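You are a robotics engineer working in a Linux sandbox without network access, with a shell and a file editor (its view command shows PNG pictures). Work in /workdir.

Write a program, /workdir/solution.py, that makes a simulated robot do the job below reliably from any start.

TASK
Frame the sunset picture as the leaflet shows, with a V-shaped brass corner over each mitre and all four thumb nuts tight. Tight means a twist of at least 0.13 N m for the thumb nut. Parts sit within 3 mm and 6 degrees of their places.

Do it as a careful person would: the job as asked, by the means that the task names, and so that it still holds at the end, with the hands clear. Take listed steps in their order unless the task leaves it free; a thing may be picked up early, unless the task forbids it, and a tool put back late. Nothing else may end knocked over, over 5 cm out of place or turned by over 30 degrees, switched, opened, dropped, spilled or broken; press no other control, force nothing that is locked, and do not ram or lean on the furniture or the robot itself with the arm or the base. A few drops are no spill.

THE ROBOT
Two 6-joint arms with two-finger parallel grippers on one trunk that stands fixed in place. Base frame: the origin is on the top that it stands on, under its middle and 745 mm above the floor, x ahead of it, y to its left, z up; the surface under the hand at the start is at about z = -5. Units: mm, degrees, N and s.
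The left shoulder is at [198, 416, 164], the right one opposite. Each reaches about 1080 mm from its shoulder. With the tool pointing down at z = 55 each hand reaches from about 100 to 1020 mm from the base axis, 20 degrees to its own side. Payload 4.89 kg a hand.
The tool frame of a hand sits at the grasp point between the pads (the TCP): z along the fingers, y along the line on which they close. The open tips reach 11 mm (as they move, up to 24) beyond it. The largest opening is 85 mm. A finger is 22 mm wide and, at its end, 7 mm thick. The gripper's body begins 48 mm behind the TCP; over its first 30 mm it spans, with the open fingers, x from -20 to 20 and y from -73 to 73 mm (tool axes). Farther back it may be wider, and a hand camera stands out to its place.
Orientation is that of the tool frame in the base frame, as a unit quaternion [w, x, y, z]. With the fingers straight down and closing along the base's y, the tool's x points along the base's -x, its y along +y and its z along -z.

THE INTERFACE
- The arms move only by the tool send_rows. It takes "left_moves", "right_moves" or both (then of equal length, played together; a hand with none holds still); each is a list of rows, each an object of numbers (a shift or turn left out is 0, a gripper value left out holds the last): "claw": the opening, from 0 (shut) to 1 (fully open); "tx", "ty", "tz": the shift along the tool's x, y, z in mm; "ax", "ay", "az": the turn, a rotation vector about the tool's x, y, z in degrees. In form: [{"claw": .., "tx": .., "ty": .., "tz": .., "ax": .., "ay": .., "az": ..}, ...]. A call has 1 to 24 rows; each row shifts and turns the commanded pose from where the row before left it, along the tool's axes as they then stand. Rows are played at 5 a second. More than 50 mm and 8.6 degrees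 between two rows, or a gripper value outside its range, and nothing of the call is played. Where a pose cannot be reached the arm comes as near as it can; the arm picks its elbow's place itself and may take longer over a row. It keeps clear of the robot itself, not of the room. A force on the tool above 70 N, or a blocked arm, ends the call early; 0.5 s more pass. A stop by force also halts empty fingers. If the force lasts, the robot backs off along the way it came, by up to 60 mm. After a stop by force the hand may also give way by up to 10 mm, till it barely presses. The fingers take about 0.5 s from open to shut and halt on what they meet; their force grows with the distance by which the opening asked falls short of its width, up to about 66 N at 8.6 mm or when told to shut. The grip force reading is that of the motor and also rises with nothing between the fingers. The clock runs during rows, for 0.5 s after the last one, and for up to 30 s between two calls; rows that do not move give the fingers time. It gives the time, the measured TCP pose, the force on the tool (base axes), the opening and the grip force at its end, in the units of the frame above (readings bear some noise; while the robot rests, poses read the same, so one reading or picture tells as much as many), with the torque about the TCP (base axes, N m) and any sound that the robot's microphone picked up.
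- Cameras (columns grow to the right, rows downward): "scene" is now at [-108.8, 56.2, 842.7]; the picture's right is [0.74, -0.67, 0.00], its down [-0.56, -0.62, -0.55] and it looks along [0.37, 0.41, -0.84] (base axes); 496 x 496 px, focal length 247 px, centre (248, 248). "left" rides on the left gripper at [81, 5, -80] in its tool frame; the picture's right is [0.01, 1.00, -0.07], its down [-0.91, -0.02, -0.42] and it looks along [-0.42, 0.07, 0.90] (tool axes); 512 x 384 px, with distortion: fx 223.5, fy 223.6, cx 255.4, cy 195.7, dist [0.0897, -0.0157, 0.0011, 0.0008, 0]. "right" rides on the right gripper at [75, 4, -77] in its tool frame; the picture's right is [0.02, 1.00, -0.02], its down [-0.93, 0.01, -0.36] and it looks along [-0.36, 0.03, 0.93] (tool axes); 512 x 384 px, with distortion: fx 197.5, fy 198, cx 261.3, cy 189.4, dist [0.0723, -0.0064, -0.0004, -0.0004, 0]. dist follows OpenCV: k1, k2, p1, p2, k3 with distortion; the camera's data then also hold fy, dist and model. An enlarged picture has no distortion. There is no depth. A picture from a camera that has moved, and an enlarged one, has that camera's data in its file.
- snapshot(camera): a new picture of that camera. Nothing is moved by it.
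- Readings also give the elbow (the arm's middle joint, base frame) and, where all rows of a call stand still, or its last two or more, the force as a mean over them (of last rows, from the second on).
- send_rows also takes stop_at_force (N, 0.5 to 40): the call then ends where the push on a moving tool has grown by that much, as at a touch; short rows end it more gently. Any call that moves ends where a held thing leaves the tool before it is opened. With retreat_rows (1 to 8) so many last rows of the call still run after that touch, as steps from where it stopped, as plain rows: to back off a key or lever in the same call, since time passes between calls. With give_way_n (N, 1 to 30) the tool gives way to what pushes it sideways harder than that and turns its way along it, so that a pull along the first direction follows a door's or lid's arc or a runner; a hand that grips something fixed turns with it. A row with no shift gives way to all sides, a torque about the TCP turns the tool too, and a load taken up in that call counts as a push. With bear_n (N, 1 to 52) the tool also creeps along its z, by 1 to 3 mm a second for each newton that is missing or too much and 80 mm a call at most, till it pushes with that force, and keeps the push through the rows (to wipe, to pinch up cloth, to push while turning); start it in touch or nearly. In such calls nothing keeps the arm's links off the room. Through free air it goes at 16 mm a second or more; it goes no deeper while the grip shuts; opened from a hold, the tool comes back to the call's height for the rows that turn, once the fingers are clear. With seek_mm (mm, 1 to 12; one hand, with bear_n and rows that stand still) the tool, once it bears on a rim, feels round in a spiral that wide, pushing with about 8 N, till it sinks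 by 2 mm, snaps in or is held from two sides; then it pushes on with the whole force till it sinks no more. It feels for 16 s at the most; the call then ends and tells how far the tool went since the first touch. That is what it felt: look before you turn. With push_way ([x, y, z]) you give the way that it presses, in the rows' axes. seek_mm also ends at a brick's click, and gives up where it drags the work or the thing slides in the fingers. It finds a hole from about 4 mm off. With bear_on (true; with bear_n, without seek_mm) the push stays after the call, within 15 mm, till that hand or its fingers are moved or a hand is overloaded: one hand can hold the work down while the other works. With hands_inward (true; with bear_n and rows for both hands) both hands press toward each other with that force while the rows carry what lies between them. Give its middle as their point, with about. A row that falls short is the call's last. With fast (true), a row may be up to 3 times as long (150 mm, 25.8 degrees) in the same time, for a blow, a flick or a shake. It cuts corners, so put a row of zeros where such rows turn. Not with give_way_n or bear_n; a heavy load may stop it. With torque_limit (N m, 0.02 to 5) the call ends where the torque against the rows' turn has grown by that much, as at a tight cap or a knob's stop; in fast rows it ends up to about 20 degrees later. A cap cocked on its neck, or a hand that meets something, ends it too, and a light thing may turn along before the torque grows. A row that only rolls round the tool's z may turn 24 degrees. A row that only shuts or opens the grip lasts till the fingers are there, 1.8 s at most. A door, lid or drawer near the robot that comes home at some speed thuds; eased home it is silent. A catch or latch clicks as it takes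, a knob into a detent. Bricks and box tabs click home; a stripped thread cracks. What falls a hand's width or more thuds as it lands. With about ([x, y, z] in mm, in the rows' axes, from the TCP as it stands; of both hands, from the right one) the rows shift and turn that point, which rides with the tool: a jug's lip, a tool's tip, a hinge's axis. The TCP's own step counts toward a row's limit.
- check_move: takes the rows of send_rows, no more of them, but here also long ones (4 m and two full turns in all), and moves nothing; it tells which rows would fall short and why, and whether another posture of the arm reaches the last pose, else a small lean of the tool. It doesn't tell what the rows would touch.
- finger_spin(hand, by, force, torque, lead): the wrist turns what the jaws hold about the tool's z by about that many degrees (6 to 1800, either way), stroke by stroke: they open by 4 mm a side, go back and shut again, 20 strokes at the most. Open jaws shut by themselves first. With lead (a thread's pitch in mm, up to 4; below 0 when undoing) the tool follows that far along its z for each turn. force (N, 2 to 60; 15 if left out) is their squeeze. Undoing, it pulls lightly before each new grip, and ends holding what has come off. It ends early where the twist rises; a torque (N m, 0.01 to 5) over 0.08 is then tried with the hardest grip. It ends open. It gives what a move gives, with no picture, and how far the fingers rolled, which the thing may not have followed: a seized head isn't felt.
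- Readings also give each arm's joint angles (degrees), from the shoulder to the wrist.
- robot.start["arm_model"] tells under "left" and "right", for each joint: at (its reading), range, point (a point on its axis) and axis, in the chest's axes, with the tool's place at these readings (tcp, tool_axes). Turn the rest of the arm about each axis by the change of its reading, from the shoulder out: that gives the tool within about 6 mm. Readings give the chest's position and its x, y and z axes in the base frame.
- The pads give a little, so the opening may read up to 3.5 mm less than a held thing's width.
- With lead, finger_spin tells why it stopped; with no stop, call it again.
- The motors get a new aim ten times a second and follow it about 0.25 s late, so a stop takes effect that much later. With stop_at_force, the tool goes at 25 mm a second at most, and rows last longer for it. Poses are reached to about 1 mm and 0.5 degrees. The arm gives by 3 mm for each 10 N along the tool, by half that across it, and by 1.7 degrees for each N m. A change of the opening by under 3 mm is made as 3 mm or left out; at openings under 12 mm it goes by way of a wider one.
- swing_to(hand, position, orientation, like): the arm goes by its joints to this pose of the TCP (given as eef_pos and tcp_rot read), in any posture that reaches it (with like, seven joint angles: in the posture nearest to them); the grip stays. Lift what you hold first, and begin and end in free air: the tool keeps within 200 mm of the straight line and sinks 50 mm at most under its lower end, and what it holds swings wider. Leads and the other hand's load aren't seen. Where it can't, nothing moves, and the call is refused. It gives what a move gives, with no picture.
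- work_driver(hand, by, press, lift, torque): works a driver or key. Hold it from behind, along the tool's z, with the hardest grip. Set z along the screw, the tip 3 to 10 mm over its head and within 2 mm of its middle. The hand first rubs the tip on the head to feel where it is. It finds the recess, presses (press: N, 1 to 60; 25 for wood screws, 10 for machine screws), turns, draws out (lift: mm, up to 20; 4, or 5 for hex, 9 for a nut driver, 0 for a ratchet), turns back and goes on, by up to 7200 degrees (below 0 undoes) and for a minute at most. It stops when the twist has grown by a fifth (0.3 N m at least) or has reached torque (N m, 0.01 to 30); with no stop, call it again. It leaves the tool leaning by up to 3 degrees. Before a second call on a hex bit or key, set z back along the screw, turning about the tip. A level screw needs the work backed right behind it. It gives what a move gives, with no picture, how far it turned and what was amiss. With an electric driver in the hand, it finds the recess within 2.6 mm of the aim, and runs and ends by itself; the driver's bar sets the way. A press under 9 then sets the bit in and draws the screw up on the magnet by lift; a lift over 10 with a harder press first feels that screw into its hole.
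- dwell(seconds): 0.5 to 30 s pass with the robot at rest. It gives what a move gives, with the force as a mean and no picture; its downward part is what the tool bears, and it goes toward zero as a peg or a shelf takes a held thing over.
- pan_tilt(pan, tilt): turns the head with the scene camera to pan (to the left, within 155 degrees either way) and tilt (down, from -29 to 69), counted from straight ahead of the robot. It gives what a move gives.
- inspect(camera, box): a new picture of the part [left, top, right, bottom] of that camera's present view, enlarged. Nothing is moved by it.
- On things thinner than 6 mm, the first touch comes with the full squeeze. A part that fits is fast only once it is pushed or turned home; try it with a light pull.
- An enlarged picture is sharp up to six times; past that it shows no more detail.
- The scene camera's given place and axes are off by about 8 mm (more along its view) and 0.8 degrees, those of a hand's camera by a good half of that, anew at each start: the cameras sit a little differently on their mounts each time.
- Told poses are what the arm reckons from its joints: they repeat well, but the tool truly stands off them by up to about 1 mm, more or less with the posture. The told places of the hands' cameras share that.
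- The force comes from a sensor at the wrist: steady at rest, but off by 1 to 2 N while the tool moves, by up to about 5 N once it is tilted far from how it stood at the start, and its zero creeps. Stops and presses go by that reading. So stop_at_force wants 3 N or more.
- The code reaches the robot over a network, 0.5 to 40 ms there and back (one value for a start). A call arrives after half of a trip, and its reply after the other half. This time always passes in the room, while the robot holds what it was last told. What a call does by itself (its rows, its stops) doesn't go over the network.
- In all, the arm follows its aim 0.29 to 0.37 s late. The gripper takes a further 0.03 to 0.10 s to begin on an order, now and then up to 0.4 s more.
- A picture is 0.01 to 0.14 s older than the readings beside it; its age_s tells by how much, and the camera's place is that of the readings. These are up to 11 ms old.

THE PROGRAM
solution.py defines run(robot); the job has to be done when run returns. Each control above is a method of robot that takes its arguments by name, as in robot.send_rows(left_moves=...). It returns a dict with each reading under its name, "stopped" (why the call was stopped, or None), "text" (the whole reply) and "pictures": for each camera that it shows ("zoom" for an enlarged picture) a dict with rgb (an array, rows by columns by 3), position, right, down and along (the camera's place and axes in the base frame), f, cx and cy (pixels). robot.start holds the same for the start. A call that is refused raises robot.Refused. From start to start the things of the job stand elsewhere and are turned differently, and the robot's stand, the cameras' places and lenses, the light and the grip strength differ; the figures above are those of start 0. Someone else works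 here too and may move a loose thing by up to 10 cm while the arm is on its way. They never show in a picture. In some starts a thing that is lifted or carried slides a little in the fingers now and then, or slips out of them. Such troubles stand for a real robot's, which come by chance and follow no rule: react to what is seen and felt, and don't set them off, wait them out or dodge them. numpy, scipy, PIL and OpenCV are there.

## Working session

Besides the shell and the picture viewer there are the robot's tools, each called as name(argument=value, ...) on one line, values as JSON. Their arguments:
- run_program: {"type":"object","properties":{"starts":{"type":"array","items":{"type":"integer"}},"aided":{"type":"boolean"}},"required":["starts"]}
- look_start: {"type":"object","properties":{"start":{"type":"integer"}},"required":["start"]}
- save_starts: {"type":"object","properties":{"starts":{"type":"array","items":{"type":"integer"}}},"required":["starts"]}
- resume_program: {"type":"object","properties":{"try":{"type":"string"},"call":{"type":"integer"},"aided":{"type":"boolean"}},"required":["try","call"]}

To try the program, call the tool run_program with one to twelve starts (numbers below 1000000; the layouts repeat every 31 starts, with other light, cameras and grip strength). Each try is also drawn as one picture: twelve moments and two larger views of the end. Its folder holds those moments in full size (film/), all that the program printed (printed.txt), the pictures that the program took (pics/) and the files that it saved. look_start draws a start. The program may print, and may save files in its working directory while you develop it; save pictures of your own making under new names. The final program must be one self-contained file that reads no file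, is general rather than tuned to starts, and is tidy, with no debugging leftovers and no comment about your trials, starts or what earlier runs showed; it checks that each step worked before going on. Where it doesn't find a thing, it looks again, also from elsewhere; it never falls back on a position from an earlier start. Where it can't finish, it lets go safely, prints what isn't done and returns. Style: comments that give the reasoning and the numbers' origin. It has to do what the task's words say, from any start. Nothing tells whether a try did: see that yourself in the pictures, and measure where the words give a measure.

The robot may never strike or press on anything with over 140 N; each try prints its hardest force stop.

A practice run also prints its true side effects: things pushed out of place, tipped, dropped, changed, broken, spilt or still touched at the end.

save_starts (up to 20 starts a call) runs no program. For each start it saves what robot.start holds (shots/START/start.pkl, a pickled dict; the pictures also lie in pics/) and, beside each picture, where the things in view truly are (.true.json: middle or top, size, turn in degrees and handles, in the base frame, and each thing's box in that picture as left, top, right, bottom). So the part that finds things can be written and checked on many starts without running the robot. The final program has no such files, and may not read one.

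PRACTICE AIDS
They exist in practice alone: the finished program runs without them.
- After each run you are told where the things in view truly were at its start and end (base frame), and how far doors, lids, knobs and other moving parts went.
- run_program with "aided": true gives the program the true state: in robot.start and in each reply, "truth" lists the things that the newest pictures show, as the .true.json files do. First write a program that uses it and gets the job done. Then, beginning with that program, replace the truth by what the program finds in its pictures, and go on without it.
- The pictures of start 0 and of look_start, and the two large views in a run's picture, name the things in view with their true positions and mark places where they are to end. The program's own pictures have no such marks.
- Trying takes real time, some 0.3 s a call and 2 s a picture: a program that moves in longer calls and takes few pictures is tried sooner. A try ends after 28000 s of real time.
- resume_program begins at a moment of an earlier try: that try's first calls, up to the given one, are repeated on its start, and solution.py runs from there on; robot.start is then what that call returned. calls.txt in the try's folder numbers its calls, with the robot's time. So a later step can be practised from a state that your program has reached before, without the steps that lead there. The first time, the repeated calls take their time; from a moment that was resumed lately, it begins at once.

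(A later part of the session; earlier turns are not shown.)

```bash
cd /workdir; wc -l src/*.py
```

```text
   107 src/a_head.py
   258 src/b_arm.py
   213 src/c_camera.py
   132 src/d_parts.py
   317 src/e_cell.py
   311 src/f_find.py
   165 src/g_survey.py
   344 src/h_sheets.py
   358 src/i_flat.py
   145 src/j_nuts.py
   237 src/k_fallen.py
    72 src/l_sheetfall.py
    38 src/z_main.py
  2697 total
```

```bash
cd /workdir; cat src/h_sheets.py
```

```text
# ---------------------------------------------------------------------------------------------------------------------
# Taking up, pressing home and letting go

BULGE = 105.0  # an arm's base overhangs what lies closer to its axis than this, so that has to be drawn out first


def nearest_spoke(cell, points):
    """The shortest of the level ways from a base's axis to one of these points."""
    return min(((point - arm.chain.base)[:2] for point in points for arm in (cell.left, cell.right)), key=np.linalg.norm)


def drawn_back(tool, height):
    """The tool drawn back along its axis till it is so much higher. A leaning hand thus gets in under an overhang."""
    return tool @ shift(z=height / tool[2, 2])


def take_up(cell, arm, part, width, pose):
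    """Shuts the fingers on a part at this pose and lifts it. The pads give by up to 3.5 mm; empty ones shut to 1 mm."""
    def holds():
        return max(1.2, width - 3.5) < arm.opening < width + 2.5

    arm.grip(0)
    log('grip', part.kind, arm.opening, width)
    if not holds():
        if part.kind == 'corner' and 2 < arm.opening < 6:  # they have stood it on edge, so they lay it over again
            arm.grip(13)
            arm.lower(shift(z=22) @ arm.aim @ shift(y=25), force=5)
        raise Trouble(f'the fingers missed the {part.kind}')
    arm.held, arm.hold, arm.source = part, inverse(pose) @ arm.aim, pose
    cell.parts.remove(part)
    spoke = nearest_spoke(cell, apply(arm.aim, np.r_[arm.load, [[-17, 0, 24], [17, 0, 24]]]))  # the tips, with a margin
    if np.linalg.norm(spoke) < BULGE:
        arm.rise(7)
        arm.line(shift(*BULGE * unit(spoke) - spoke, 3) @ arm.aim, 6)
    arm.rise(40)
    if not holds():
        raise Trouble(f'the {part.kind} slipped from the fingers')


def ease_home(arm, height, force):
    """Wiggles in growing circles until the tool gets under this height."""
    for radius in (0.4, 1.2, 2.2, 3.2):
        arm.wiggle(radius, force)
        log('wiggle', radius, arm.pose[2, 3] - height + 1.8, arm.force)
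        if arm.pose[2, 3] < height:
            break


def note_seated(cell, part, seat):
    part.seat, part.pose = seat, cell.panel.pose @ seat
    cell.parts.append(part)


def fingertips(cell, places, yaws=(0, 90, 180, 270)):
    """An arm, and its shut tool's poses with the tips' lowest edge at these places; no poses if they are out of reach.
    The tool takes the nearest of the turns that leaves the arm room, and leans from or toward the base if need be."""
    options = itertools.product((0, 15, -15, 30, -30), cell.arms)
    for lean, arm in sorted(options, key=lambda option: abs(option[0]) + 20 * (option[1] is not cell.working)):
        heading = turn('z', cell.heading(arm, places[0][:3, 3]))
        tilt, runs = heading @ turn('y', lean) @ inverse(heading), []
        for yaw in yaws:
            tool = tilt @ lying(0, 0, tip_reach(0), yaw_of(places[0]) + yaw) @ DOWN
            runs.append([shift(*place[:3, 3] + [0, 0, np.abs(tool[2, :2]) @ TIPS]) @ tool for place in places])
        for tools in sorted(runs, key=lambda tools: apart(tools[0], arm.aim)[1]):
            if cell.ease(arm, [*tools, shift(z=50) @ tools[0]]) > 3:
                cell.change_to(arm)
                return arm, tools
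    return cell.working, []


def feel(cell, place):
    """How much higher than this place the shut fingers touch something; not a number if it is out of reach."""
    arm, tools = fingertips(cell, [place])
    if not tools:
        return np.nan
    cell.travel(arm, shift(z=38) @ tools[0], opening=0)
    arm.lower(shift(z=-6) @ tools[0], force=3)
    height = arm.pose[2, 3] - tools[0][2, 3]
    log('touch', height, round(tilt_of(tools[0])))
    arm.rise(40)
    return height


def check_sheet(cell, part, places):
    """Feels that a sheet lies flat between the pins. If it doesn't, it has to be taken up again."""
    heights = np.array([feel(cell, part.pose @ shift(*place, THICKNESS[part.kind] * part.scale)) for place in places])
    part.done = not any(np.abs(heights) > 2)
    if not part.done:
        raise cell.unseat(part, 'does not lie flat on the panel')


def let_go(cell, arm):
    """Puts what the hand still holds back where it was taken, or else straight down, and lifts the hand clear.
    What has slipped out is noted as lying under the hand, to be looked for from there."""
    arm.play([arm.aim] * 2)
    part = arm.held
    if part and arm.reading('grip_force') > 5 and arm.opening > 1.2:
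        try:
            cell.travel(arm, shift(z=42) @ arm.source @ arm.hold)
        except NoWay:
            print('There is no way back, so the part is set down here.')
        arm.lower(cell.raised(arm, shift(z=-500) @ arm.aim, -3))
    elif part:
        cell.astray.add(part.kind)
    if part:
        centre = apply(arm.pose, arm.load.mean(0))
        arm.held, part.pose = None, arm.source
        if part.kind not in THICKNESS:
            part.pose = lying(*part.pose[:3, 3], yaw_of(arm.pose @ inverse(arm.hold)))
        if part.kind not in UPRIGHT:
            part.pose = shift(*(centre - part.centre)[:2]) @ part.pose
        elif np.linalg.norm((centre - cell.slot)[:2]) > 60:  # any nearer, it may be back in its slot
            part.pose = lying(*centre[:2], cell.table, 0)
        cell.parts.insert(0, part)
    if arm.lowered:
        arm.grip(min(85, arm.opening + 10))
        arm.rise(50)


# ---------------------------------------------------------------------------------------------------------------------
# Picture and pane. They stand upright and can only be held by their top edge, but the gripper is too thick to lay them
# flat. So the foot is set down against the far pins, and the sheet is let down leaning on the lower finger.

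SLANT = 55.0  # degrees from the level; the wrist then stays well over the table
BITE = 18.0  # of the fingers over the top edge
OVERHANG = 58.0  # of the sheet's end toward the camera, which stands 75 to 81 out and so sees the foot's corner


def edge_grip(part, end, overhang=OVERHANG):
    """The tool's pose on a sheet's top (+y) edge, near its +x or -x end."""
    a, b = np.array(SHEET) * part.scale
    thickness = THICKNESS[part.kind] * part.scale
    return (shift(end * (a - overhang), b - BITE + tip_reach(thickness), thickness / 2)
            @ turn('x', 90) @ turn('z', 90 - 90 * end))


def turned_over(part):
    return part.pose @ shift(z=THICKNESS[part.kind] * part.scale) @ turn('y', 180)


def tipped(part, place, angle, gap):
    """A sheet's pose when it is tipped up about its -y edge, that edge being `gap` short of its place."""
    b = SHEET[1] * part.scale
    return place @ shift(y=gap - b) @ turn('x', angle) @ shift(y=b)


def shows_print(cell, picture, part):
    """Above zero if the sunset faces the camera: the warmth scatters by 0.25 or more over it, by 0.05 over its back."""
    inside = ground_grid(part.pose, np.arange(-70, 71, 5.0), np.arange(-45, 46, 5.0))
    values, seen = sample(picture, tones_of(cell, picture), inside)
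    return seen.mean() * (values[seen, 1].std() - 0.13) if seen.any() else 0


def look_at_picture(cell, arm):
    """Finds the upright picture anew from either side, and which side is printed."""
    if not cell.loose('picture'):
        take_stock(cell, survey(cell))
    part = cell.loose('picture')[0]
    top, yaw, pictures = apply(part.pose, [0, SHEET[1], 0]), yaw_of(part.pose), []
    for side in (-1, 1):
        yaws = sorted(yaw + np.array([0, 180]), key=lambda each: -np.cos(np.radians(each - yaw_of(arm.aim @ DOWN))))
        pictures += cell.view(arm, top + side * 85 * part.pose[:3, 2], 210,
                              directions_of([*yaws, yaw + 90 * side, yaw - 90 * side], (10, -10, 30, -30)))
    found = picture_candidates(cell, pictures, top)
    if not found or found[0][0] < 0.3 * trust(cell, 'picture', found[0][1]):
        raise cell.forget(part, 'is not where it seemed to be')
    log('picture', P(found[0][1]), found[0][0])
    note_picture(cell, found[0][1])
    part, printed, wood = cell.loose('picture')[0], 0, 0
    rack_top = part.pose @ shift(y=(RACK[2] - SLOT_FLOOR - SHEET[1]) * cell.scale) @ turn('x', 90)
    for picture in pictures:
        aside = apply(inverse(part.pose), picture.place)[2]
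        printed += aside * shows_print(cell, picture, part)
        beside = ground_grid(rack_top, np.arange(-35, 36, 5.0), np.sign(aside) * np.arange(29, 56, 2.0))
        values, seen = sample(picture, likeness(tones_of(cell, picture), TONES['pine'][0]), beside)
        wood += np.sign(aside) * np.mean(seen * (values - 0.4))  # the rack goes on only toward its second slot
    log('printed', printed, 'wood', wood)
    if abs(wood) > 0.3:
        cell.parts.remove(cell.loose('pane')[int(wood < 0)])
    if printed < 0:
        part.pose = turned_over(part)
    return part


def look_at_pane(cell):
    """The pane is found by the rack, which shows through it: it stands in the slot in which the picture did not."""
    s = cell.scale
    pictures = cell.view(cell.left, np.r_[cell.slot[:2], cell.table], 360)
    found = [(mark, pose) for mark, pose in candidates(cell, pictures, 'rack', cell.slot)
             if np.linalg.norm(pose[:2, 3] - cell.slot[:2]) < 90]
    if not found or found[0][0] < 0.08:
        raise Trouble('the rack is not in sight')
    log('rack', P(found[0][1]), found[0][0])
    slots = [found[0][1] @ shift(0, (side * SLOT_GAP + THICKNESS['pane']) / 2 * s, (SLOT_FLOOR + SHEET[1]) * s) @ turn('x', 90)
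             for side in (-1, 1)]
    part = Part('pane', max(slots, key=lambda pose: np.linalg.norm(pose[:3, 3] - cell.slot)), s)
    cell.parts = [other for other in cell.parts if other.kind != 'pane'] + [part]
    cell.choose_parking()
    return part


def tipping_way(part, place, bar):
    """A carried sheet's poses from upright to its slant. Upright, its foot is over the near or the far bar of the mount,
    or over the bare panel beside that, so that it shows against a plain ground."""
    inside = BAR['mount'] / (2 if part.kind == 'pane' else 1)
    first = (SHEET[1] + bar * (SHEET[1] - inside) + THICKNESS[part.kind] / 2) * part.scale
    return [shift(z=45) @ tipped(part, place, angle, gap) for angle, gap in np.linspace((90, first), (SLANT, 28), 7)]


def plan_sheet(cell, part, holds):
    """One of the ways to hold a sheet, the way round in which to lay it, and the bar over which to bring it. A hold is
    its ease and cost, the arm, the sheet's pose with the side that goes up, the end, and the tool's offset from there."""
    plans = []
    for hold, seat, bar in itertools.product(holds, seats_of(part.kind, part.scale)[0], (-1, 1)):
        taking, cost, arm, _, end, offset = hold[:6]
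        grip, place = edge_grip(part, end) @ offset, cell.panel.pose @ seat
        laying = [each @ grip for each in (*tipping_way(part, place, bar)[::2], tipped(part, place, SLANT, 3))]
        laying.append(shift(*(apply(place, [0, SHEET[1] * part.scale, 0]) - apply(laying[-1], [0, 0, 24]))) @ laying[-1])
        laying = [shift(*-35 * end * place[:3, 0]) @ laying[0], *laying, laying[-1] @ shift(z=-50)]
        eases = taking, cell.ease(arm, laying) if taking > 0 else 0
        if min(eases) > 0:
            plans.append((min(*eases, 15) + 0.01 * sum(eases) - cost - bar, hold[2:], seat, bar))
    log('plans', [(round(plan[0]), plan[1][2], plan[1][4:], plan[3]) for plan in best_first(plans)[:3]], len(plans))
    if not plans:
        raise Trouble(f'the {part.kind} cannot be brought to the panel')
    return best_first(plans)[cell.attempt // 2 % len(plans)][1:]


def take_from_rack(cell, arm, kind):
    part = look_at_picture(cell, arm) if kind == 'picture' else look_at_pane(cell)
    sides, holds = [part.pose] + [turned_over(part)] * (kind == 'pane'), []
    # A lean toward the sheet's end keeps the shoulder off a rack close by, or brings a far one within reach.
    for pose, end, lean in itertools.product(sides, (1, -1), (0, 15, 25)):
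        ease = cell.ease(arm, [shift(z=BITE + 25) @ pose @ edge_grip(part, end) @ turn('y', -lean)])
        holds.append((ease, lean / 3, arm, pose, end, turn('y', -lean)))
    (_, part.pose, end, offset), seat, bar = plan_sheet(cell, part, holds)
    tool = part.pose @ edge_grip(part, end) @ offset
    cell.travel(arm, shift(z=BITE + 25) @ tool, opening=30)
    if arm.lower(tool, force=5, step=5):
        raise Trouble(f'the fingers met something over the {kind}')
    take_up(cell, arm, part, THICKNESS[kind] * part.scale, part.pose)
    return end, offset, seat, bar


def foot_depth(part):
    """From the TCP to the foot of a held sheet."""
    return tip_reach(THICKNESS[part.kind]) - BITE + 2 * SHEET[1] * part.scale


def foot_corner(picture, tool, part):
    """How far from the tool's axis the held sheet's foot ends, or None if that doesn't show.

    The camera sees the sheet edge-on, as a wedge whose tip is this corner; the background there has to be plain."""
    xs, ys = OVERHANG + np.arange(-12, 24, 0.25), np.arange(-4, 4.1, 0.25)
    strips = cv2.blur(picture.colours(picture.project(ground_grid(tool @ shift(z=foot_depth(part)), xs, ys))[0]), (1, 9))[4:-4]
    slope = 4 * np.linalg.norm(gaussian_filter1d(strips, 2, axis=1, order=1), axis=2).max(0)  # grey levels a mm
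    least = max(7, 0.75 * slope.max())  # the grain reaches 5; nearer the hand, its shadow may cross the wedge
    peaks = np.flatnonzero((slope == maximum_filter(slope, 9)) & (slope > least))
    log('peaks', xs[peaks], slope[peaks], np.median(slope), slope.max())
    return xs[peaks[-1]] if len(peaks) else None


def finger_under(part, place, tool, opening, angle, gap, bite):
    """This slanted tool, shifted so that a tipped sheet's top edge rests on its lower pad, `bite` from the tip."""
    pose = inverse(place) @ tool
    edge = apply(tipped(part, np.eye(4), angle, gap), [0, SHEET[1] * part.scale, 0])
    way, normal = unit(pose[:3, 2] * [0, 1, 1]), pose[:3, 1] * np.sign(pose[2, 1])
    pose[1:3, 3] = (edge + (bite - tip_reach(opening)) * way + opening / 2 * normal)[1:]
    return place @ pose


def let_down(arm, part, place):
    """Opens the fingers and lowers the leaning sheet on the lower one, which then draws out from under it."""
    length, thickness = 2 * SHEET[1] * part.scale, THICKNESS[part.kind] * part.scale
    opening = 38.0  # the upper finger then clears the sheet when it lies flat
    tool_at = functools.partial(finger_under, part, place, arm.aim, opening)
    arm.held = None
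    arm.play([arm.aim] * 3, opening)
    first = SLANT - np.degrees((opening - thickness) / 2 / length)
    # On the way down the finger pushes the foot up to the far pins; the near edge passes the pins' tips at 10 degrees.
    steps = [*np.linspace((first, thickness, BITE - 2), (22, thickness, 12), 7)[1:], (22, 0, 12), (22, -3, 12), (21, -3, 12),
             (18, -2, 11), (15, -1, 10), (13, 0, 9), (11, 0, 8), (9, 0, 7), (7, 0, 6)]
    arm.play([tool_at(*step) for step in steps])
    arm.lower(tool_at(2, 0, 5), force=3)
    arm.play([shift(*(out * place[:3, 1] + [0, 0, 1])) @ arm.aim for out in range(0, 11, 2)])
    arm.line(arm.aim @ shift(z=-50))


def stand_on_panel(cell, arm, end, offset, seat, bar, squared):
    """Measures the panel and the held sheet, and lowers that onto its foot at a slant. Returns the pose meant for it."""
    part, s = arm.held, cell.scale
    for _ in range(3):
        cell.travel(arm, tipping_way(part, cell.panel.pose @ seat, bar)[0] @ shift(x=-35 * end) @ arm.hold)
        picture = cell.look(arm)
        if measure_panel(cell, [picture], cell.panel.pose, (4, 2.5, 1.5)):
            break
        find_panel_again(cell, arm)
    else:
        raise Trouble('the back panel cannot be measured')
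    corner = apply(arm.pose @ inverse(arm.hold), [end * SHEET[0] * s, -SHEET[1] * s, 0])
    overhang = foot_corner(cell.enlarge(arm, picture, corner, 25), arm.pose @ inverse(offset), part) or OVERHANG
    # The sheet was taken to within a few mm. If its foot is farther off, it has swung in the fingers, most likely outward.
    swing = 0 if squared else overhang - np.clip(overhang, OVERHANG - 4, OVERHANG + 1)
    arm.hold = edge_grip(part, end, overhang - swing) @ turn('y', -np.degrees(swing / foot_depth(part))) @ offset
    place = cell.panel.pose @ seat
    standing = tipped(part, place, SLANT, THICKNESS[part.kind] * s * np.sin(np.radians(SLANT)) + 1)
    arm.play([pose @ arm.hold for pose in tipping_way(part, place, bar)[1:]])
    arm.settle(standing @ shift(y=45) @ arm.hold)
    arm.lower(standing @ shift(y=-12) @ arm.hold, force=3)
    return standing


def set_sheet_in(cell, arm, end, offset, seat, bar):
    """Lays the held sheet between the pins. If its foot touches early or late, it has slid or swung unseen: it then gets
    to settle on its foot, and is taken and measured anew."""
    part, squared = arm.held, False
    for _ in range(4):
        standing = stand_on_panel(cell, arm, end, offset, seat, bar, squared)
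        early = (inverse(standing) @ arm.pose @ inverse(arm.hold))[1, 3]
        log('foot short', early)
        if abs(early) < 3.5 + 2 * squared:
            let_down(arm, part, cell.panel.pose @ seat)
            return note_seated(cell, part, seat)
        if early < BITE:  # it cannot have slid farther than that, so it would be standing on a pin
            arm.grip(13)
            arm.hold, squared = edge_grip(part, end) @ offset, True
            arm.lower(standing @ arm.hold, force=8)
            arm.grip(0)
            if arm.opening < 1.2:
                raise Slipped(f'the {part.kind} slipped from the fingers')
        arm.line(standing @ shift(y=45) @ arm.hold, 10)
    raise Trouble(f'the foot of the {part.kind} does not get to its place')


def lay_sheet(cell, kind):
    if not cell.seated(kind):
        cell.change_to(cell.left)  # the rack stands at the kit's left end
        in_rack = kind not in cell.astray and cell.attempt < 2 and all(part.stands for part in cell.loose(kind))
        fallen = None if in_rack else find_fallen_sheet(cell, kind)
        plan = scoop_up(cell, fallen) if fallen else take_from_rack(cell, cell.left, kind)
        set_sheet_in(cell, cell.working, *plan)
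    cell.choose_parking()
    check_sheet(cell, cell.seated(kind)[0], [(0, 30), (0, -30)])
```

```bash
cd /workdir; cat src/i_flat.py
```

```text
# ---------------------------------------------------------------------------------------------------------------------
# The parts that lie flat: they are taken from above and lowered straight onto their seats

CLEARLY = 0.77  # of the edges of a part that lies as it should, at least this share fits; of a fallen one, less
HOVER = 55.0  # a carried part's underside over the panel, clear of the studs
UNDER = 5.0  # the tips reach this far under spacer and mount, for a safe hold; these drop the last bit between the pins
ENGAGED = 6.2  # a nut's height over its seat when its thread meets the stud's; on top of the stud it is 9.5


def grip_width(part):
    return {**BAR, 'corner': 2 * LEG_HALF, 'nut': 2 * NUT_RADIUS}.get(part.kind, RAIL_OUT + RAIL_IN) * part.scale


def grips_of(part, lean):
    """The tool's poses on a part, each with a cost. Near a base or the leaflet the tool has to lean; it does so about
    the line on which the fingers close, and by 30 degrees at most toward the camera, which would get too low."""
    s, kind, width = part.scale, part.kind, grip_width(part)
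    if kind in BAR:  # across a side, best the middle of a long one
        low, (a, b) = -UNDER, np.array(SHEET) * s - width / 2
        places = [(turn('z', yaw) @ shift(x, b), abs(x) / 20) for yaw in (0, 180) for x in (0, -30, 30)]
        places += [(turn('z', yaw) @ shift(y=a), 3) for yaw in (90, 270)]
    elif kind in RAIL_HALF:  # by its lip, so that the inner finger stays over the pane
        low = (RAIL_HEIGHT - RAIL_LIP) * s + 1.5
        places = [(shift(x, (RAIL_OUT - RAIL_IN) / 2 * s), abs(x) / 5) for x in (0, -20, 20)]
    elif kind == 'corner':  # across a leg
        low, out = -0.3, LEG_HALF * s + 17 + abs(lean) / 10
        places = [(lying(-out, 0, 0, 180), 0), (lying(0, -out, 0, 270), 0)]
    else:
        low, places = 3.5, [(turn('z', yaw), 0) for yaw in range(0, 180, 45)]
    grips = []
    for (place, cost), yaw, angle in itertools.product(places, (0, 180), {lean, -lean} - {-45}):
        sin, cos = np.sin(np.radians(angle)), np.cos(np.radians(angle))  # the 22 mm wide tips then hold with a corner
        tips = shift(-11 * cos * angle / 45, 0, low + 11 * abs(sin)) @ turn('y', angle)
        hidden = 3 * (kind == 'corner' and yaw == 180)  # the knee then lies behind the fingers, for the camera
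        hidden += max(0, -angle) / 8 * (kind != 'nut')  # and a low camera sees little of part and panel
        grips.append((place @ turn('z', yaw) @ tips @ shift(z=tip_reach(width)) @ DOWN, cost + hidden + lean / 3))
    return grips


def hand_room(cell, part, tool, opening, floor=-np.inf):
    """How near the fingers (22 mm wide, 7 mm thick at the end, then spreading) and the camera get to the table and to other
    parts. The floor on which the part lies does not count: the tips stop on that."""
    profile = [(0, 0), (7, 0), (9, 10), (12, 22), (16, 36), (28, 48), (38, 62), (63 - opening / 2, 81)]
    fingers = [(x, side * (opening / 2 + out), tip_reach(opening) - up)
               for x in (-11, -4, 4, 11) for side in (-1, 1) for out, up in profile]
    points = apply(tool, np.r_[fingers, box_corners((60, -34, -124), (108, 39, -76))])
    points[:, 2] = np.maximum(points[:, 2], floor + 4)
    gaps = [other.distance(points).min() for other in [cell.panel, *cell.parts] if other is not part]
    return min(gaps + [points[:, 2].min() - cell.table] * bool(floor < cell.table - 50))


def is_covered(cell, arm, part, tool):
    """Whether the frame stands between the hand's camera and a part."""
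    ray = np.linspace(part.centre, (tool @ arm.mount)[:3, 3], 30)
    return any(other.distance(ray).min() < 5 for other in cell.seated(*RAIL_HALF))


def plan_flat(cell, part):
    """The arm, grip and seat for a part, chosen so that the others of its kind can also get to a seat; or None.

    Room beyond 12 mm earns nothing, so a plain grip by the arm that is at work wins wherever it will do."""
    if part.kind == 'nut':  # it is round, so its grips can be lined up with the nearest base
        part.pose = lying(*part.pose[:3, 3], np.degrees(np.arctan2(*nearest_spoke(cell, [part.centre])[::-1])))
    seats = cell.free_seats(part.kind)
    parts = [part, *(other for other in cell.loose(part.kind) if other is not part)][:len(seats)]
    best = {}
    for lean in (0, 15, 30, 45):
        for arm in cell.arms:
            putting = {}  # a round nut gives the same few tool poses again and again

            def put_ease(seat):
                tool = cell.panel.pose @ seat @ grip
                key = (tool.round(1) + 0).tobytes()
                if key not in putting:
                    putting[key] = cell.ease(arm, [tool, shift(z=45) @ tool], apply(inverse(grip), part.hull()))
                return putting[key]

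            for grip, cost in grips_of(part, lean):
                cost += 2 * (arm is not cell.working)
                for i, each in enumerate(parts):
                    tool = each.pose @ grip
                    take = min(cell.ease(arm, [tool, shift(z=70) @ tool]),
                               4 * hand_room(cell, each, tool, grip_width(each) + 10, each.pose[2, 3]))
                    blind = 3 * is_covered(cell, arm, each, shift(z=16) @ tool)
                    for j, turns in enumerate(seats if take > 0 else []):
                        seat = max(turns, key=put_ease)
                        ease = min(take, put_ease(seat))
                        mark = min(4 * ease - 9, ease, 12) + 0.01 * (take + put_ease(seat)) - cost - blind
                        if ease > 0 and mark > best.get((i, j), [-99])[0]:
                            best[i, j] = mark, arm, grip, seat
        orders = [order for order in itertools.permutations(range(len(seats)), len(parts)) if (0, order[0]) in best]
        marks = {order: [best.get(pair, [-50])[0] for pair in enumerate(order)] for order in orders}
        order = max(orders, key=lambda order: sum(marks[order]), default=None)
        if order and min(marks[order]) > 12 - (lean + 15) / 3:  # more lean could not do better
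            break
    if not order:
        return None
    log('plan', part.kind, best[0, order[0]][1].name, 'lean', round(tilt_of(best[0, order[0]][2])), np.array(marks[order]))
    return best[0, order[0]][1:]


def shows_bore(picture, nut):
    """Whether a nut is upside down: the rim of its 6 mm bore is a step from light to dark, while a dome's middle gleams."""
    middles = ground_grid(nut.pose @ shift(z=NUT_HEIGHT * nut.scale), *[np.arange(-3, 3.1, 0.5)] * 2).reshape(-1, 1, 3)
    inner, outer = (sample(picture, np.log(picture.rgb.sum(2) + 30), middles + circle(0, 0, 0, radius, count=24).points)[0]
                    for radius in (2.4 * nut.scale, 4 * nut.scale))
    log('bore', np.percentile(outer - inner, 35, axis=1).max())
    return np.percentile(outer - inner, 35, axis=1).max() > 0.1


def measure_part(cell, arm, part, pictures, spread, reaches):
    """Refines a lying part's pose from pictures, the last one just taken. Returns the share of its edges that fit."""
    if part.kind in ('corner', 'nut'):
        pictures = [cell.enlarge(arm, pictures[-1], part.bodies(), 10)]
    if part.kind == 'nut' and 'nut' in cell.astray and spread > 2 and shows_bore(pictures[0], part):
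        return 0
    if part.kind == 'nut':  # the gleams and shades on its dome are stronger than its edge, so only the material counts
        pictures[0].rgb = np.dstack([100 * brassiness(tones_of(cell, pictures[0]))] * 3)
    tip = spread if part.kind in BAR and len(pictures) > 1 else 1e-3  # these lie on bars, and may have tipped off one
    height = spread / 4 if part.kind == 'corner' else tip  # their rest is 11 to 13 mm high
    spreads = spread, spread, height, tip, tip, 1e-3 if part.kind == 'nut' else spread
    # The spacer's two edges and its shadow's are easily taken for each other, so its fit starts from places round about.
    asides = itertools.product((0, -10, 10) if part.kind == 'spacer' else (0,), repeat=2)
    fits = [fit_pose(pictures, part.outline, part.pose @ shift(*aside), spreads, reaches) for aside in asides]
    pose, share = max(fits, key=lambda fit: fit[1] + 0.1 * (fit is fits[0] and len(pictures) == 1))
    log('measure', part.kind, six_of(inverse(part.pose) @ pose), share)
    part.pose = pose
    return share


def look_closely(cell, arm, part):
    """Finds a part anew from straight above; someone may have moved it since it was last seen. Returns the share of its
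    edges that fit."""
    two = part.kind in BAR or part.kind in cell.astray  # two views tell the height
    for _ in range(3):
        pictures = []
        for aside in (-45, 45) if two else (0,):
            pictures += cell.view(arm, part.centre + aside * part.pose[:3, int(part.kind in RAIL_HALF)], 240)
        others = [other.centre for other in cell.loose(part.kind) if other is not part]
        found = best_first((mark / np.hypot(80, np.linalg.norm(seen.centre - part.centre)), mark, seen)
                           for mark, seen in detect(cell, pictures, part.kind, part.centre)
                           if not any(np.linalg.norm((seen.centre - other)[:2]) < 12 for other in others))
        if not found:
            break
        _, mark, seen = found[0]
        if np.linalg.norm((seen.centre - part.centre)[:2]) < 20:
            part.pose = seen.pose
            share = measure_part(cell, arm, seen, pictures, 4, (6, 4, 2.5, 1.5) if part.kind in BAR else (4, 2.5, 1.5))
            if LOOKS[part.kind][0] == 'brass' and mark < 0.3 and share < CLEARLY:  # a joint in a pine rest reaches 0.26
                break
            if share > (0.5 if part.kind in BAR or not two else CLEARLY):
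                part.pose = seen.pose
            cell.parts += [other for _, mark, other in found[1:] if mark > 0.42]  # the survey may have missed these
            return share
        cell.mistaken += [(part.kind, part.pose[:2, 3])] * (part.kind not in cell.astray)
        part.pose = seen.pose
    raise cell.forget(part, 'is not where it seemed to be')


def take_flat(cell, arm, part, grip):
    """Takes a part, keeping an eye on it till the fingers are just above it."""
    width = grip_width(part)
    above, opening = {'corner': (25, 85), 'nut': (35, 50)}.get(part.kind, (50, width + 30))

    def watch(part, least):
        if not is_covered(cell, arm, part, arm.pose) and measure_part(cell, arm, part, [cell.look(arm)], 2, (3, 1.5, 1)) < least:
            raise Trouble(f'the {part.kind} has moved')

    cell.travel(arm, drawn_back(part.pose @ grip, above), opening)
    watch(part, 0.5)
    tool, under = part.pose @ grip, UNDER * (part.kind in BAR)
    arm.line(drawn_back(tool, 16 + under), opening=width + 10)
    watch(copy.copy(part), 0.35)  # the fingers now hide too much of it for a measurement
    if arm.lower(tool, step=4):
        if arm.pose[2, 3] > tool[2, 3] + under + 2.5:
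            raise Trouble(f'the fingers met something beside the {part.kind}')
        arm.line(shift(z=0.3) @ arm.aim)
    grip = grip @ shift(*(inverse(tool) @ arm.pose)[:3, 3] * [1, 0, 1])  # the fingers centre the part
    take_up(cell, arm, part, width, part.pose)
    arm.hold = grip
    if part.kind in BAR:  # if it has tipped, the way has to allow for its lowest corner
        measure_hold(arm, part, [from_tool(arm, cell.look(arm))])


def from_tool(arm, picture):
    """The picture with its camera placed in the tool's frame, in which a held part stands still."""
    picture, back = copy.copy(picture), inverse(arm.pose)
    picture.pose, picture.hidden = back @ picture.pose, [apply(back, body) for body in picture.hidden]
    return picture


def centre_on_stud(cell, arm, picture, seat):
    """Rails and corners have play, so the aim is taken at the stud itself: a flat top 3 mm wide, with a 1 mm chamfer."""
    tip = pose = cell.panel.pose @ shift(*seat[:2, 3], STUD[2] * cell.scale)
    close = cell.enlarge(arm, picture, tip[:3, 3], 8)
    rings = (circle(0, 0, 0, 1.5, count=24) + circle(0, 0, -1, 2.5, count=40)).scaled(cell.scale)
    for steps in (np.arange(-3.5, 3.6, 0.25), np.arange(-0.3, 0.31, 0.1)):
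        support, pose = best_supported([close], rings, [pose @ shift(x, y) for x in steps for y in steps])
    log('stud', (pose - tip)[:2, 3], support)
    DEBUG.append(('stud', close.call, tip, pose))
    if support > 0.3:
        cell.set_panel(shift(*(pose - tip)[:2, 3]) @ cell.panel.pose)


def measure_hold(arm, part, pictures):
    """Finds how a part lies in the fingers. The pads fix it across them, but thin card may droop; and if the edges don't
    fit, it has slid down or swung between them."""
    fingers, droop = shift(z=tip_reach(arm.opening) - 3), 1.0 if part.kind in BAR else 0.1
    outline = {'nut': part.outline, 'corner': Outline(*part.outline.columns()[:3])}.get(part.kind, part.outline.solid())
    turns = (1e-3,) * 3 if part.kind == 'nut' else (droop, 0.15, 0.15)
    pose, share = fit_pose(pictures, outline, inverse(arm.hold), (0.5, 0.3, 0.2, *turns), (2.5, 1.5, 1), fingers)
    if share < 0.9 and part.kind != 'nut':
        guesses = [fingers @ turn('y', a) @ turn('x', b * droop) @ inverse(arm.hold @ fingers)
                   for a in range(-10, 11, 5) for b in (-8, 0, 8)]
        fits = [fit_pose(pictures[-1:], outline, guess, (1, 0.3, 2, 4 * droop, 3, 0.2), (5, 3, 2, 1.5, 1), fingers)
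                for guess in guesses]
        pose, share = max([(pose, share)] + [(slid, fit - 0.07) for slid, fit in fits], key=lambda pair: pair[1])
    log('in hand', six_of(inverse(fingers) @ pose @ arm.hold @ fingers), share)
    if share < 0.55:
        raise Trouble(f'the {part.kind} has shifted in the fingers')
    arm.hold = inverse(pose)


def aim_flat(cell, arm, part, seat):
    """Carries a part over its seat, measuring the panel and the part in the fingers on the way."""
    hover, small, held = shift(z=HOVER * cell.scale - seat[2, 3]) @ seat @ arm.hold, part.kind in ('corner', 'nut'), []
    camera = (hover @ arm.mount)[:3, 3]
    sight = (camera - hover[:3, 2] * (camera[2] - STUD[2] * cell.scale) / hover[2, 2])[:2]

    def look_at(place):
        stops = [cell.panel.pose @ shift(*share * (place - sight)) @ hover for share in (1, 0.7, 0.4, 0)]
        cell.travel(arm, next((stop for stop in stops if cell.ease(arm, [stop], arm.load) > 8), stops[-1]))
        part.pose = arm.pose @ inverse(arm.hold)
        picture = cell.look(arm)
        held.append(from_tool(arm, cell.enlarge(arm, picture, part.bodies(), 8) if small else picture))
        picture.hidden += part.bodies()
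        return picture

    # The hand first stops where its camera looks at the middle of the panel, and so sees edges all round. Spacer and mount
    # would hide the panel's near end from there, so that is looked at through their window.
    first = np.clip(sight, (-65, -40), (65, 40)) + 75 * hover[:2, 0] * (part.kind in BAR)
    for least in (0.72, 0.55):
        pictures = [look_at(first), look_at(seat[:2, 3] if small else sight)]
        if measure_panel(cell, pictures, cell.panel.pose, (3, 2, 1.5), least):
            break
        find_panel_again(cell, arm)
    else:
        raise Trouble('the back panel cannot be measured')
    if small:
        centre_on_stud(cell, arm, pictures[1], seat)
    cell.travel(arm, cell.panel.pose @ hover)
    measure_hold(arm, part, held[-2:])


def press_in(cell, arm, part, seat):
    """Lowers a part onto its pins or its stud. Returns how much too high it then seems."""
    s, place = cell.scale, cell.panel.pose @ seat
    goal = shift(z=ENGAGED * s * (part.kind == 'nut')) @ place @ arm.hold
    if part.kind in RAIL_HALF:
        # A rail goes down 7 mm outside its place and then in between its neighbours, before the pins reach its holes.
        out = 7 * place[:3, 1]
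        arm.line(shift(*out + [0, 0, (STUD[2] + 3) * s]) @ goal)
        if not arm.lower(shift(*out + [0, 0, 16.5 * s]) @ goal):
            arm.play([shift(*share * out + [0, 0, 16.5 * s]) @ goal for share in (0.7, 0.4, 0.2, 0, 0)])
    else:
        arm.settle(shift(z=(STUD[2] + 3) * s - seat[2, 3]) @ place @ arm.hold)
    arm.lower(shift(z=-2) @ goal, step=2.5)
    log('short', arm.pose[2, 3] - goal[2, 3], arm.force)
    force, home = 4 if part.kind in (*BAR, 'nut') else 9, goal[2, 3] + UNDER * (part.kind in BAR)
    if arm.pose[2, 3] > home + 0.8:  # heights are known to about 1 mm
        ease_home(arm, home + 1.8, force)
    # On top of its stud a nut is 3 mm too high; on their pins a corner is 5 mm and the others 13 or more. Less than that
    # comes of a slide in the fingers.
    if arm.pose[2, 3] > home + {'nut': 1.8, 'corner': 3.8}.get(part.kind, 6):
        raise Trouble(f'the {part.kind} does not go down')
    return arm.pose[2, 3] - home


def set_in(cell, arm, part, seat):
    """Leaves a part on its seat. True if it was felt to go all the way down."""
    down = False
    with contextlib.suppress(Slipped):  # from here, it may well have dropped into place
        down = press_in(cell, arm, part, seat) < 1.8
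        arm.grip(grip_width(part) + 24)  # a part may cling to a pad: at this width the pins strip it off
    arm.held = None
    note_seated(cell, part, seat)
    arm.rise(35)
    return down


def is_on_seat(cell, arm, part):
    """Sees from above whether a rail or a corner is on its seat. A glare may hide it, so it gets a second look."""
    for point in (cell.panel.pose[:3, 3], part.centre):
        pictures = cell.view(arm, point, 230)
        if not measure_panel(cell, pictures, cell.panel.pose, (6, 3, 1.5)):
            pictures = find_panel_again(cell, arm)
        pose, share = fit_pose(pictures, part.outline.solid(), part.pose, (1, 1, 1e-3, 1e-3, 1e-3, 1), (3, 2), tolerance=1.2)
        log('seat', part.kind, six_of(inverse(part.pose) @ pose)[[0, 1, 5]], share)
        if share > 0.45:
            return True
    return False


def choose_flat(cell, kind):
    """A loose part of this kind, measured and lying as it should, and the plan for it."""
    if cell.attempt > 1:
        cell.astray.add(kind)
    stray = kind in cell.astray - BAR.keys()
    if cell.attempt:  # the last attempt may have pushed the frame, whose own parts must not be taken for loose ones
        with contextlib.suppress(Trouble):  # a fallen card may hide it
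            find_panel_again(cell, cell.working)
    if not cell.loose(kind):
        take_stock(cell, survey(cell))
    if not cell.loose(kind):
        raise Trouble(f'no {kind} is in sight')
    part = cell.loose(kind)[0]
    for looks in range(8):
        plan = plan_flat(cell, part)
        cell.change_to(plan[0] if plan else cell.handiest(part.centre))
        share = look_closely(cell, cell.working, part)
        if share < 0.5 and not stray:
            raise cell.forget(part, 'is not where it seemed to be')
        doubted = stray and (share < CLEARLY or cell.attempt % 4 == 3 and not looks)  # or it keeps failing as it lies
        if not doubted or set_right(cell, part):
            plan = plan_flat(cell, part)
            if plan:
                return part, plan
            fetch(cell, part)
    raise cell.forget(part, 'cannot be brought to lie as it should')


def put_flat(cell, kind):
    part, (arm, grip, seat) = choose_flat(cell, kind)
    cell.change_to(arm)
    take_flat(cell, arm, part, grip)
    aim_flat(cell, arm, part, seat)
    down = set_in(cell, arm, part, seat)
    if kind in (*RAIL_HALF, 'corner') and not is_on_seat(cell, arm, part):
        raise cell.unseat(part, 'is not on its seat')
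    if not down and kind not in BAR:
        # Where to feel its top. Over an empty seat the fingers get at least 4 mm lower.
        top = {'corner': (-PIN_GAP / 2, 0, BRASS), 'nut': (0, 0, ENGAGED + NUT_HEIGHT)}.get(kind, (0, 8, RAIL_HEIGHT))
        if abs(feel(cell, part.pose @ shift(*np.array(top) * part.scale))) > 2:
            raise cell.unseat(part, 'is not down on its seat')
    cell.astray.discard(kind)
    cell.spot = None


def put_card(cell, kind):
    """Spacer or mount. The side that was held went down by feel; the far one could still hang on a pin."""
    if not cell.seated(kind):
        put_flat(cell, kind)
    part = cell.seated(kind)[0]
    a, b = (np.array(SHEET) - BAR[kind] / 2) * cell.scale
    hand = apply(inverse(part.pose), cell.working.pose[:3, 3])[:2]
    check_sheet(cell, part, sorted([(0, b), (0, -b), (a, 0), (-a, 0)], key=lambda place: hand @ place)[:2])
```

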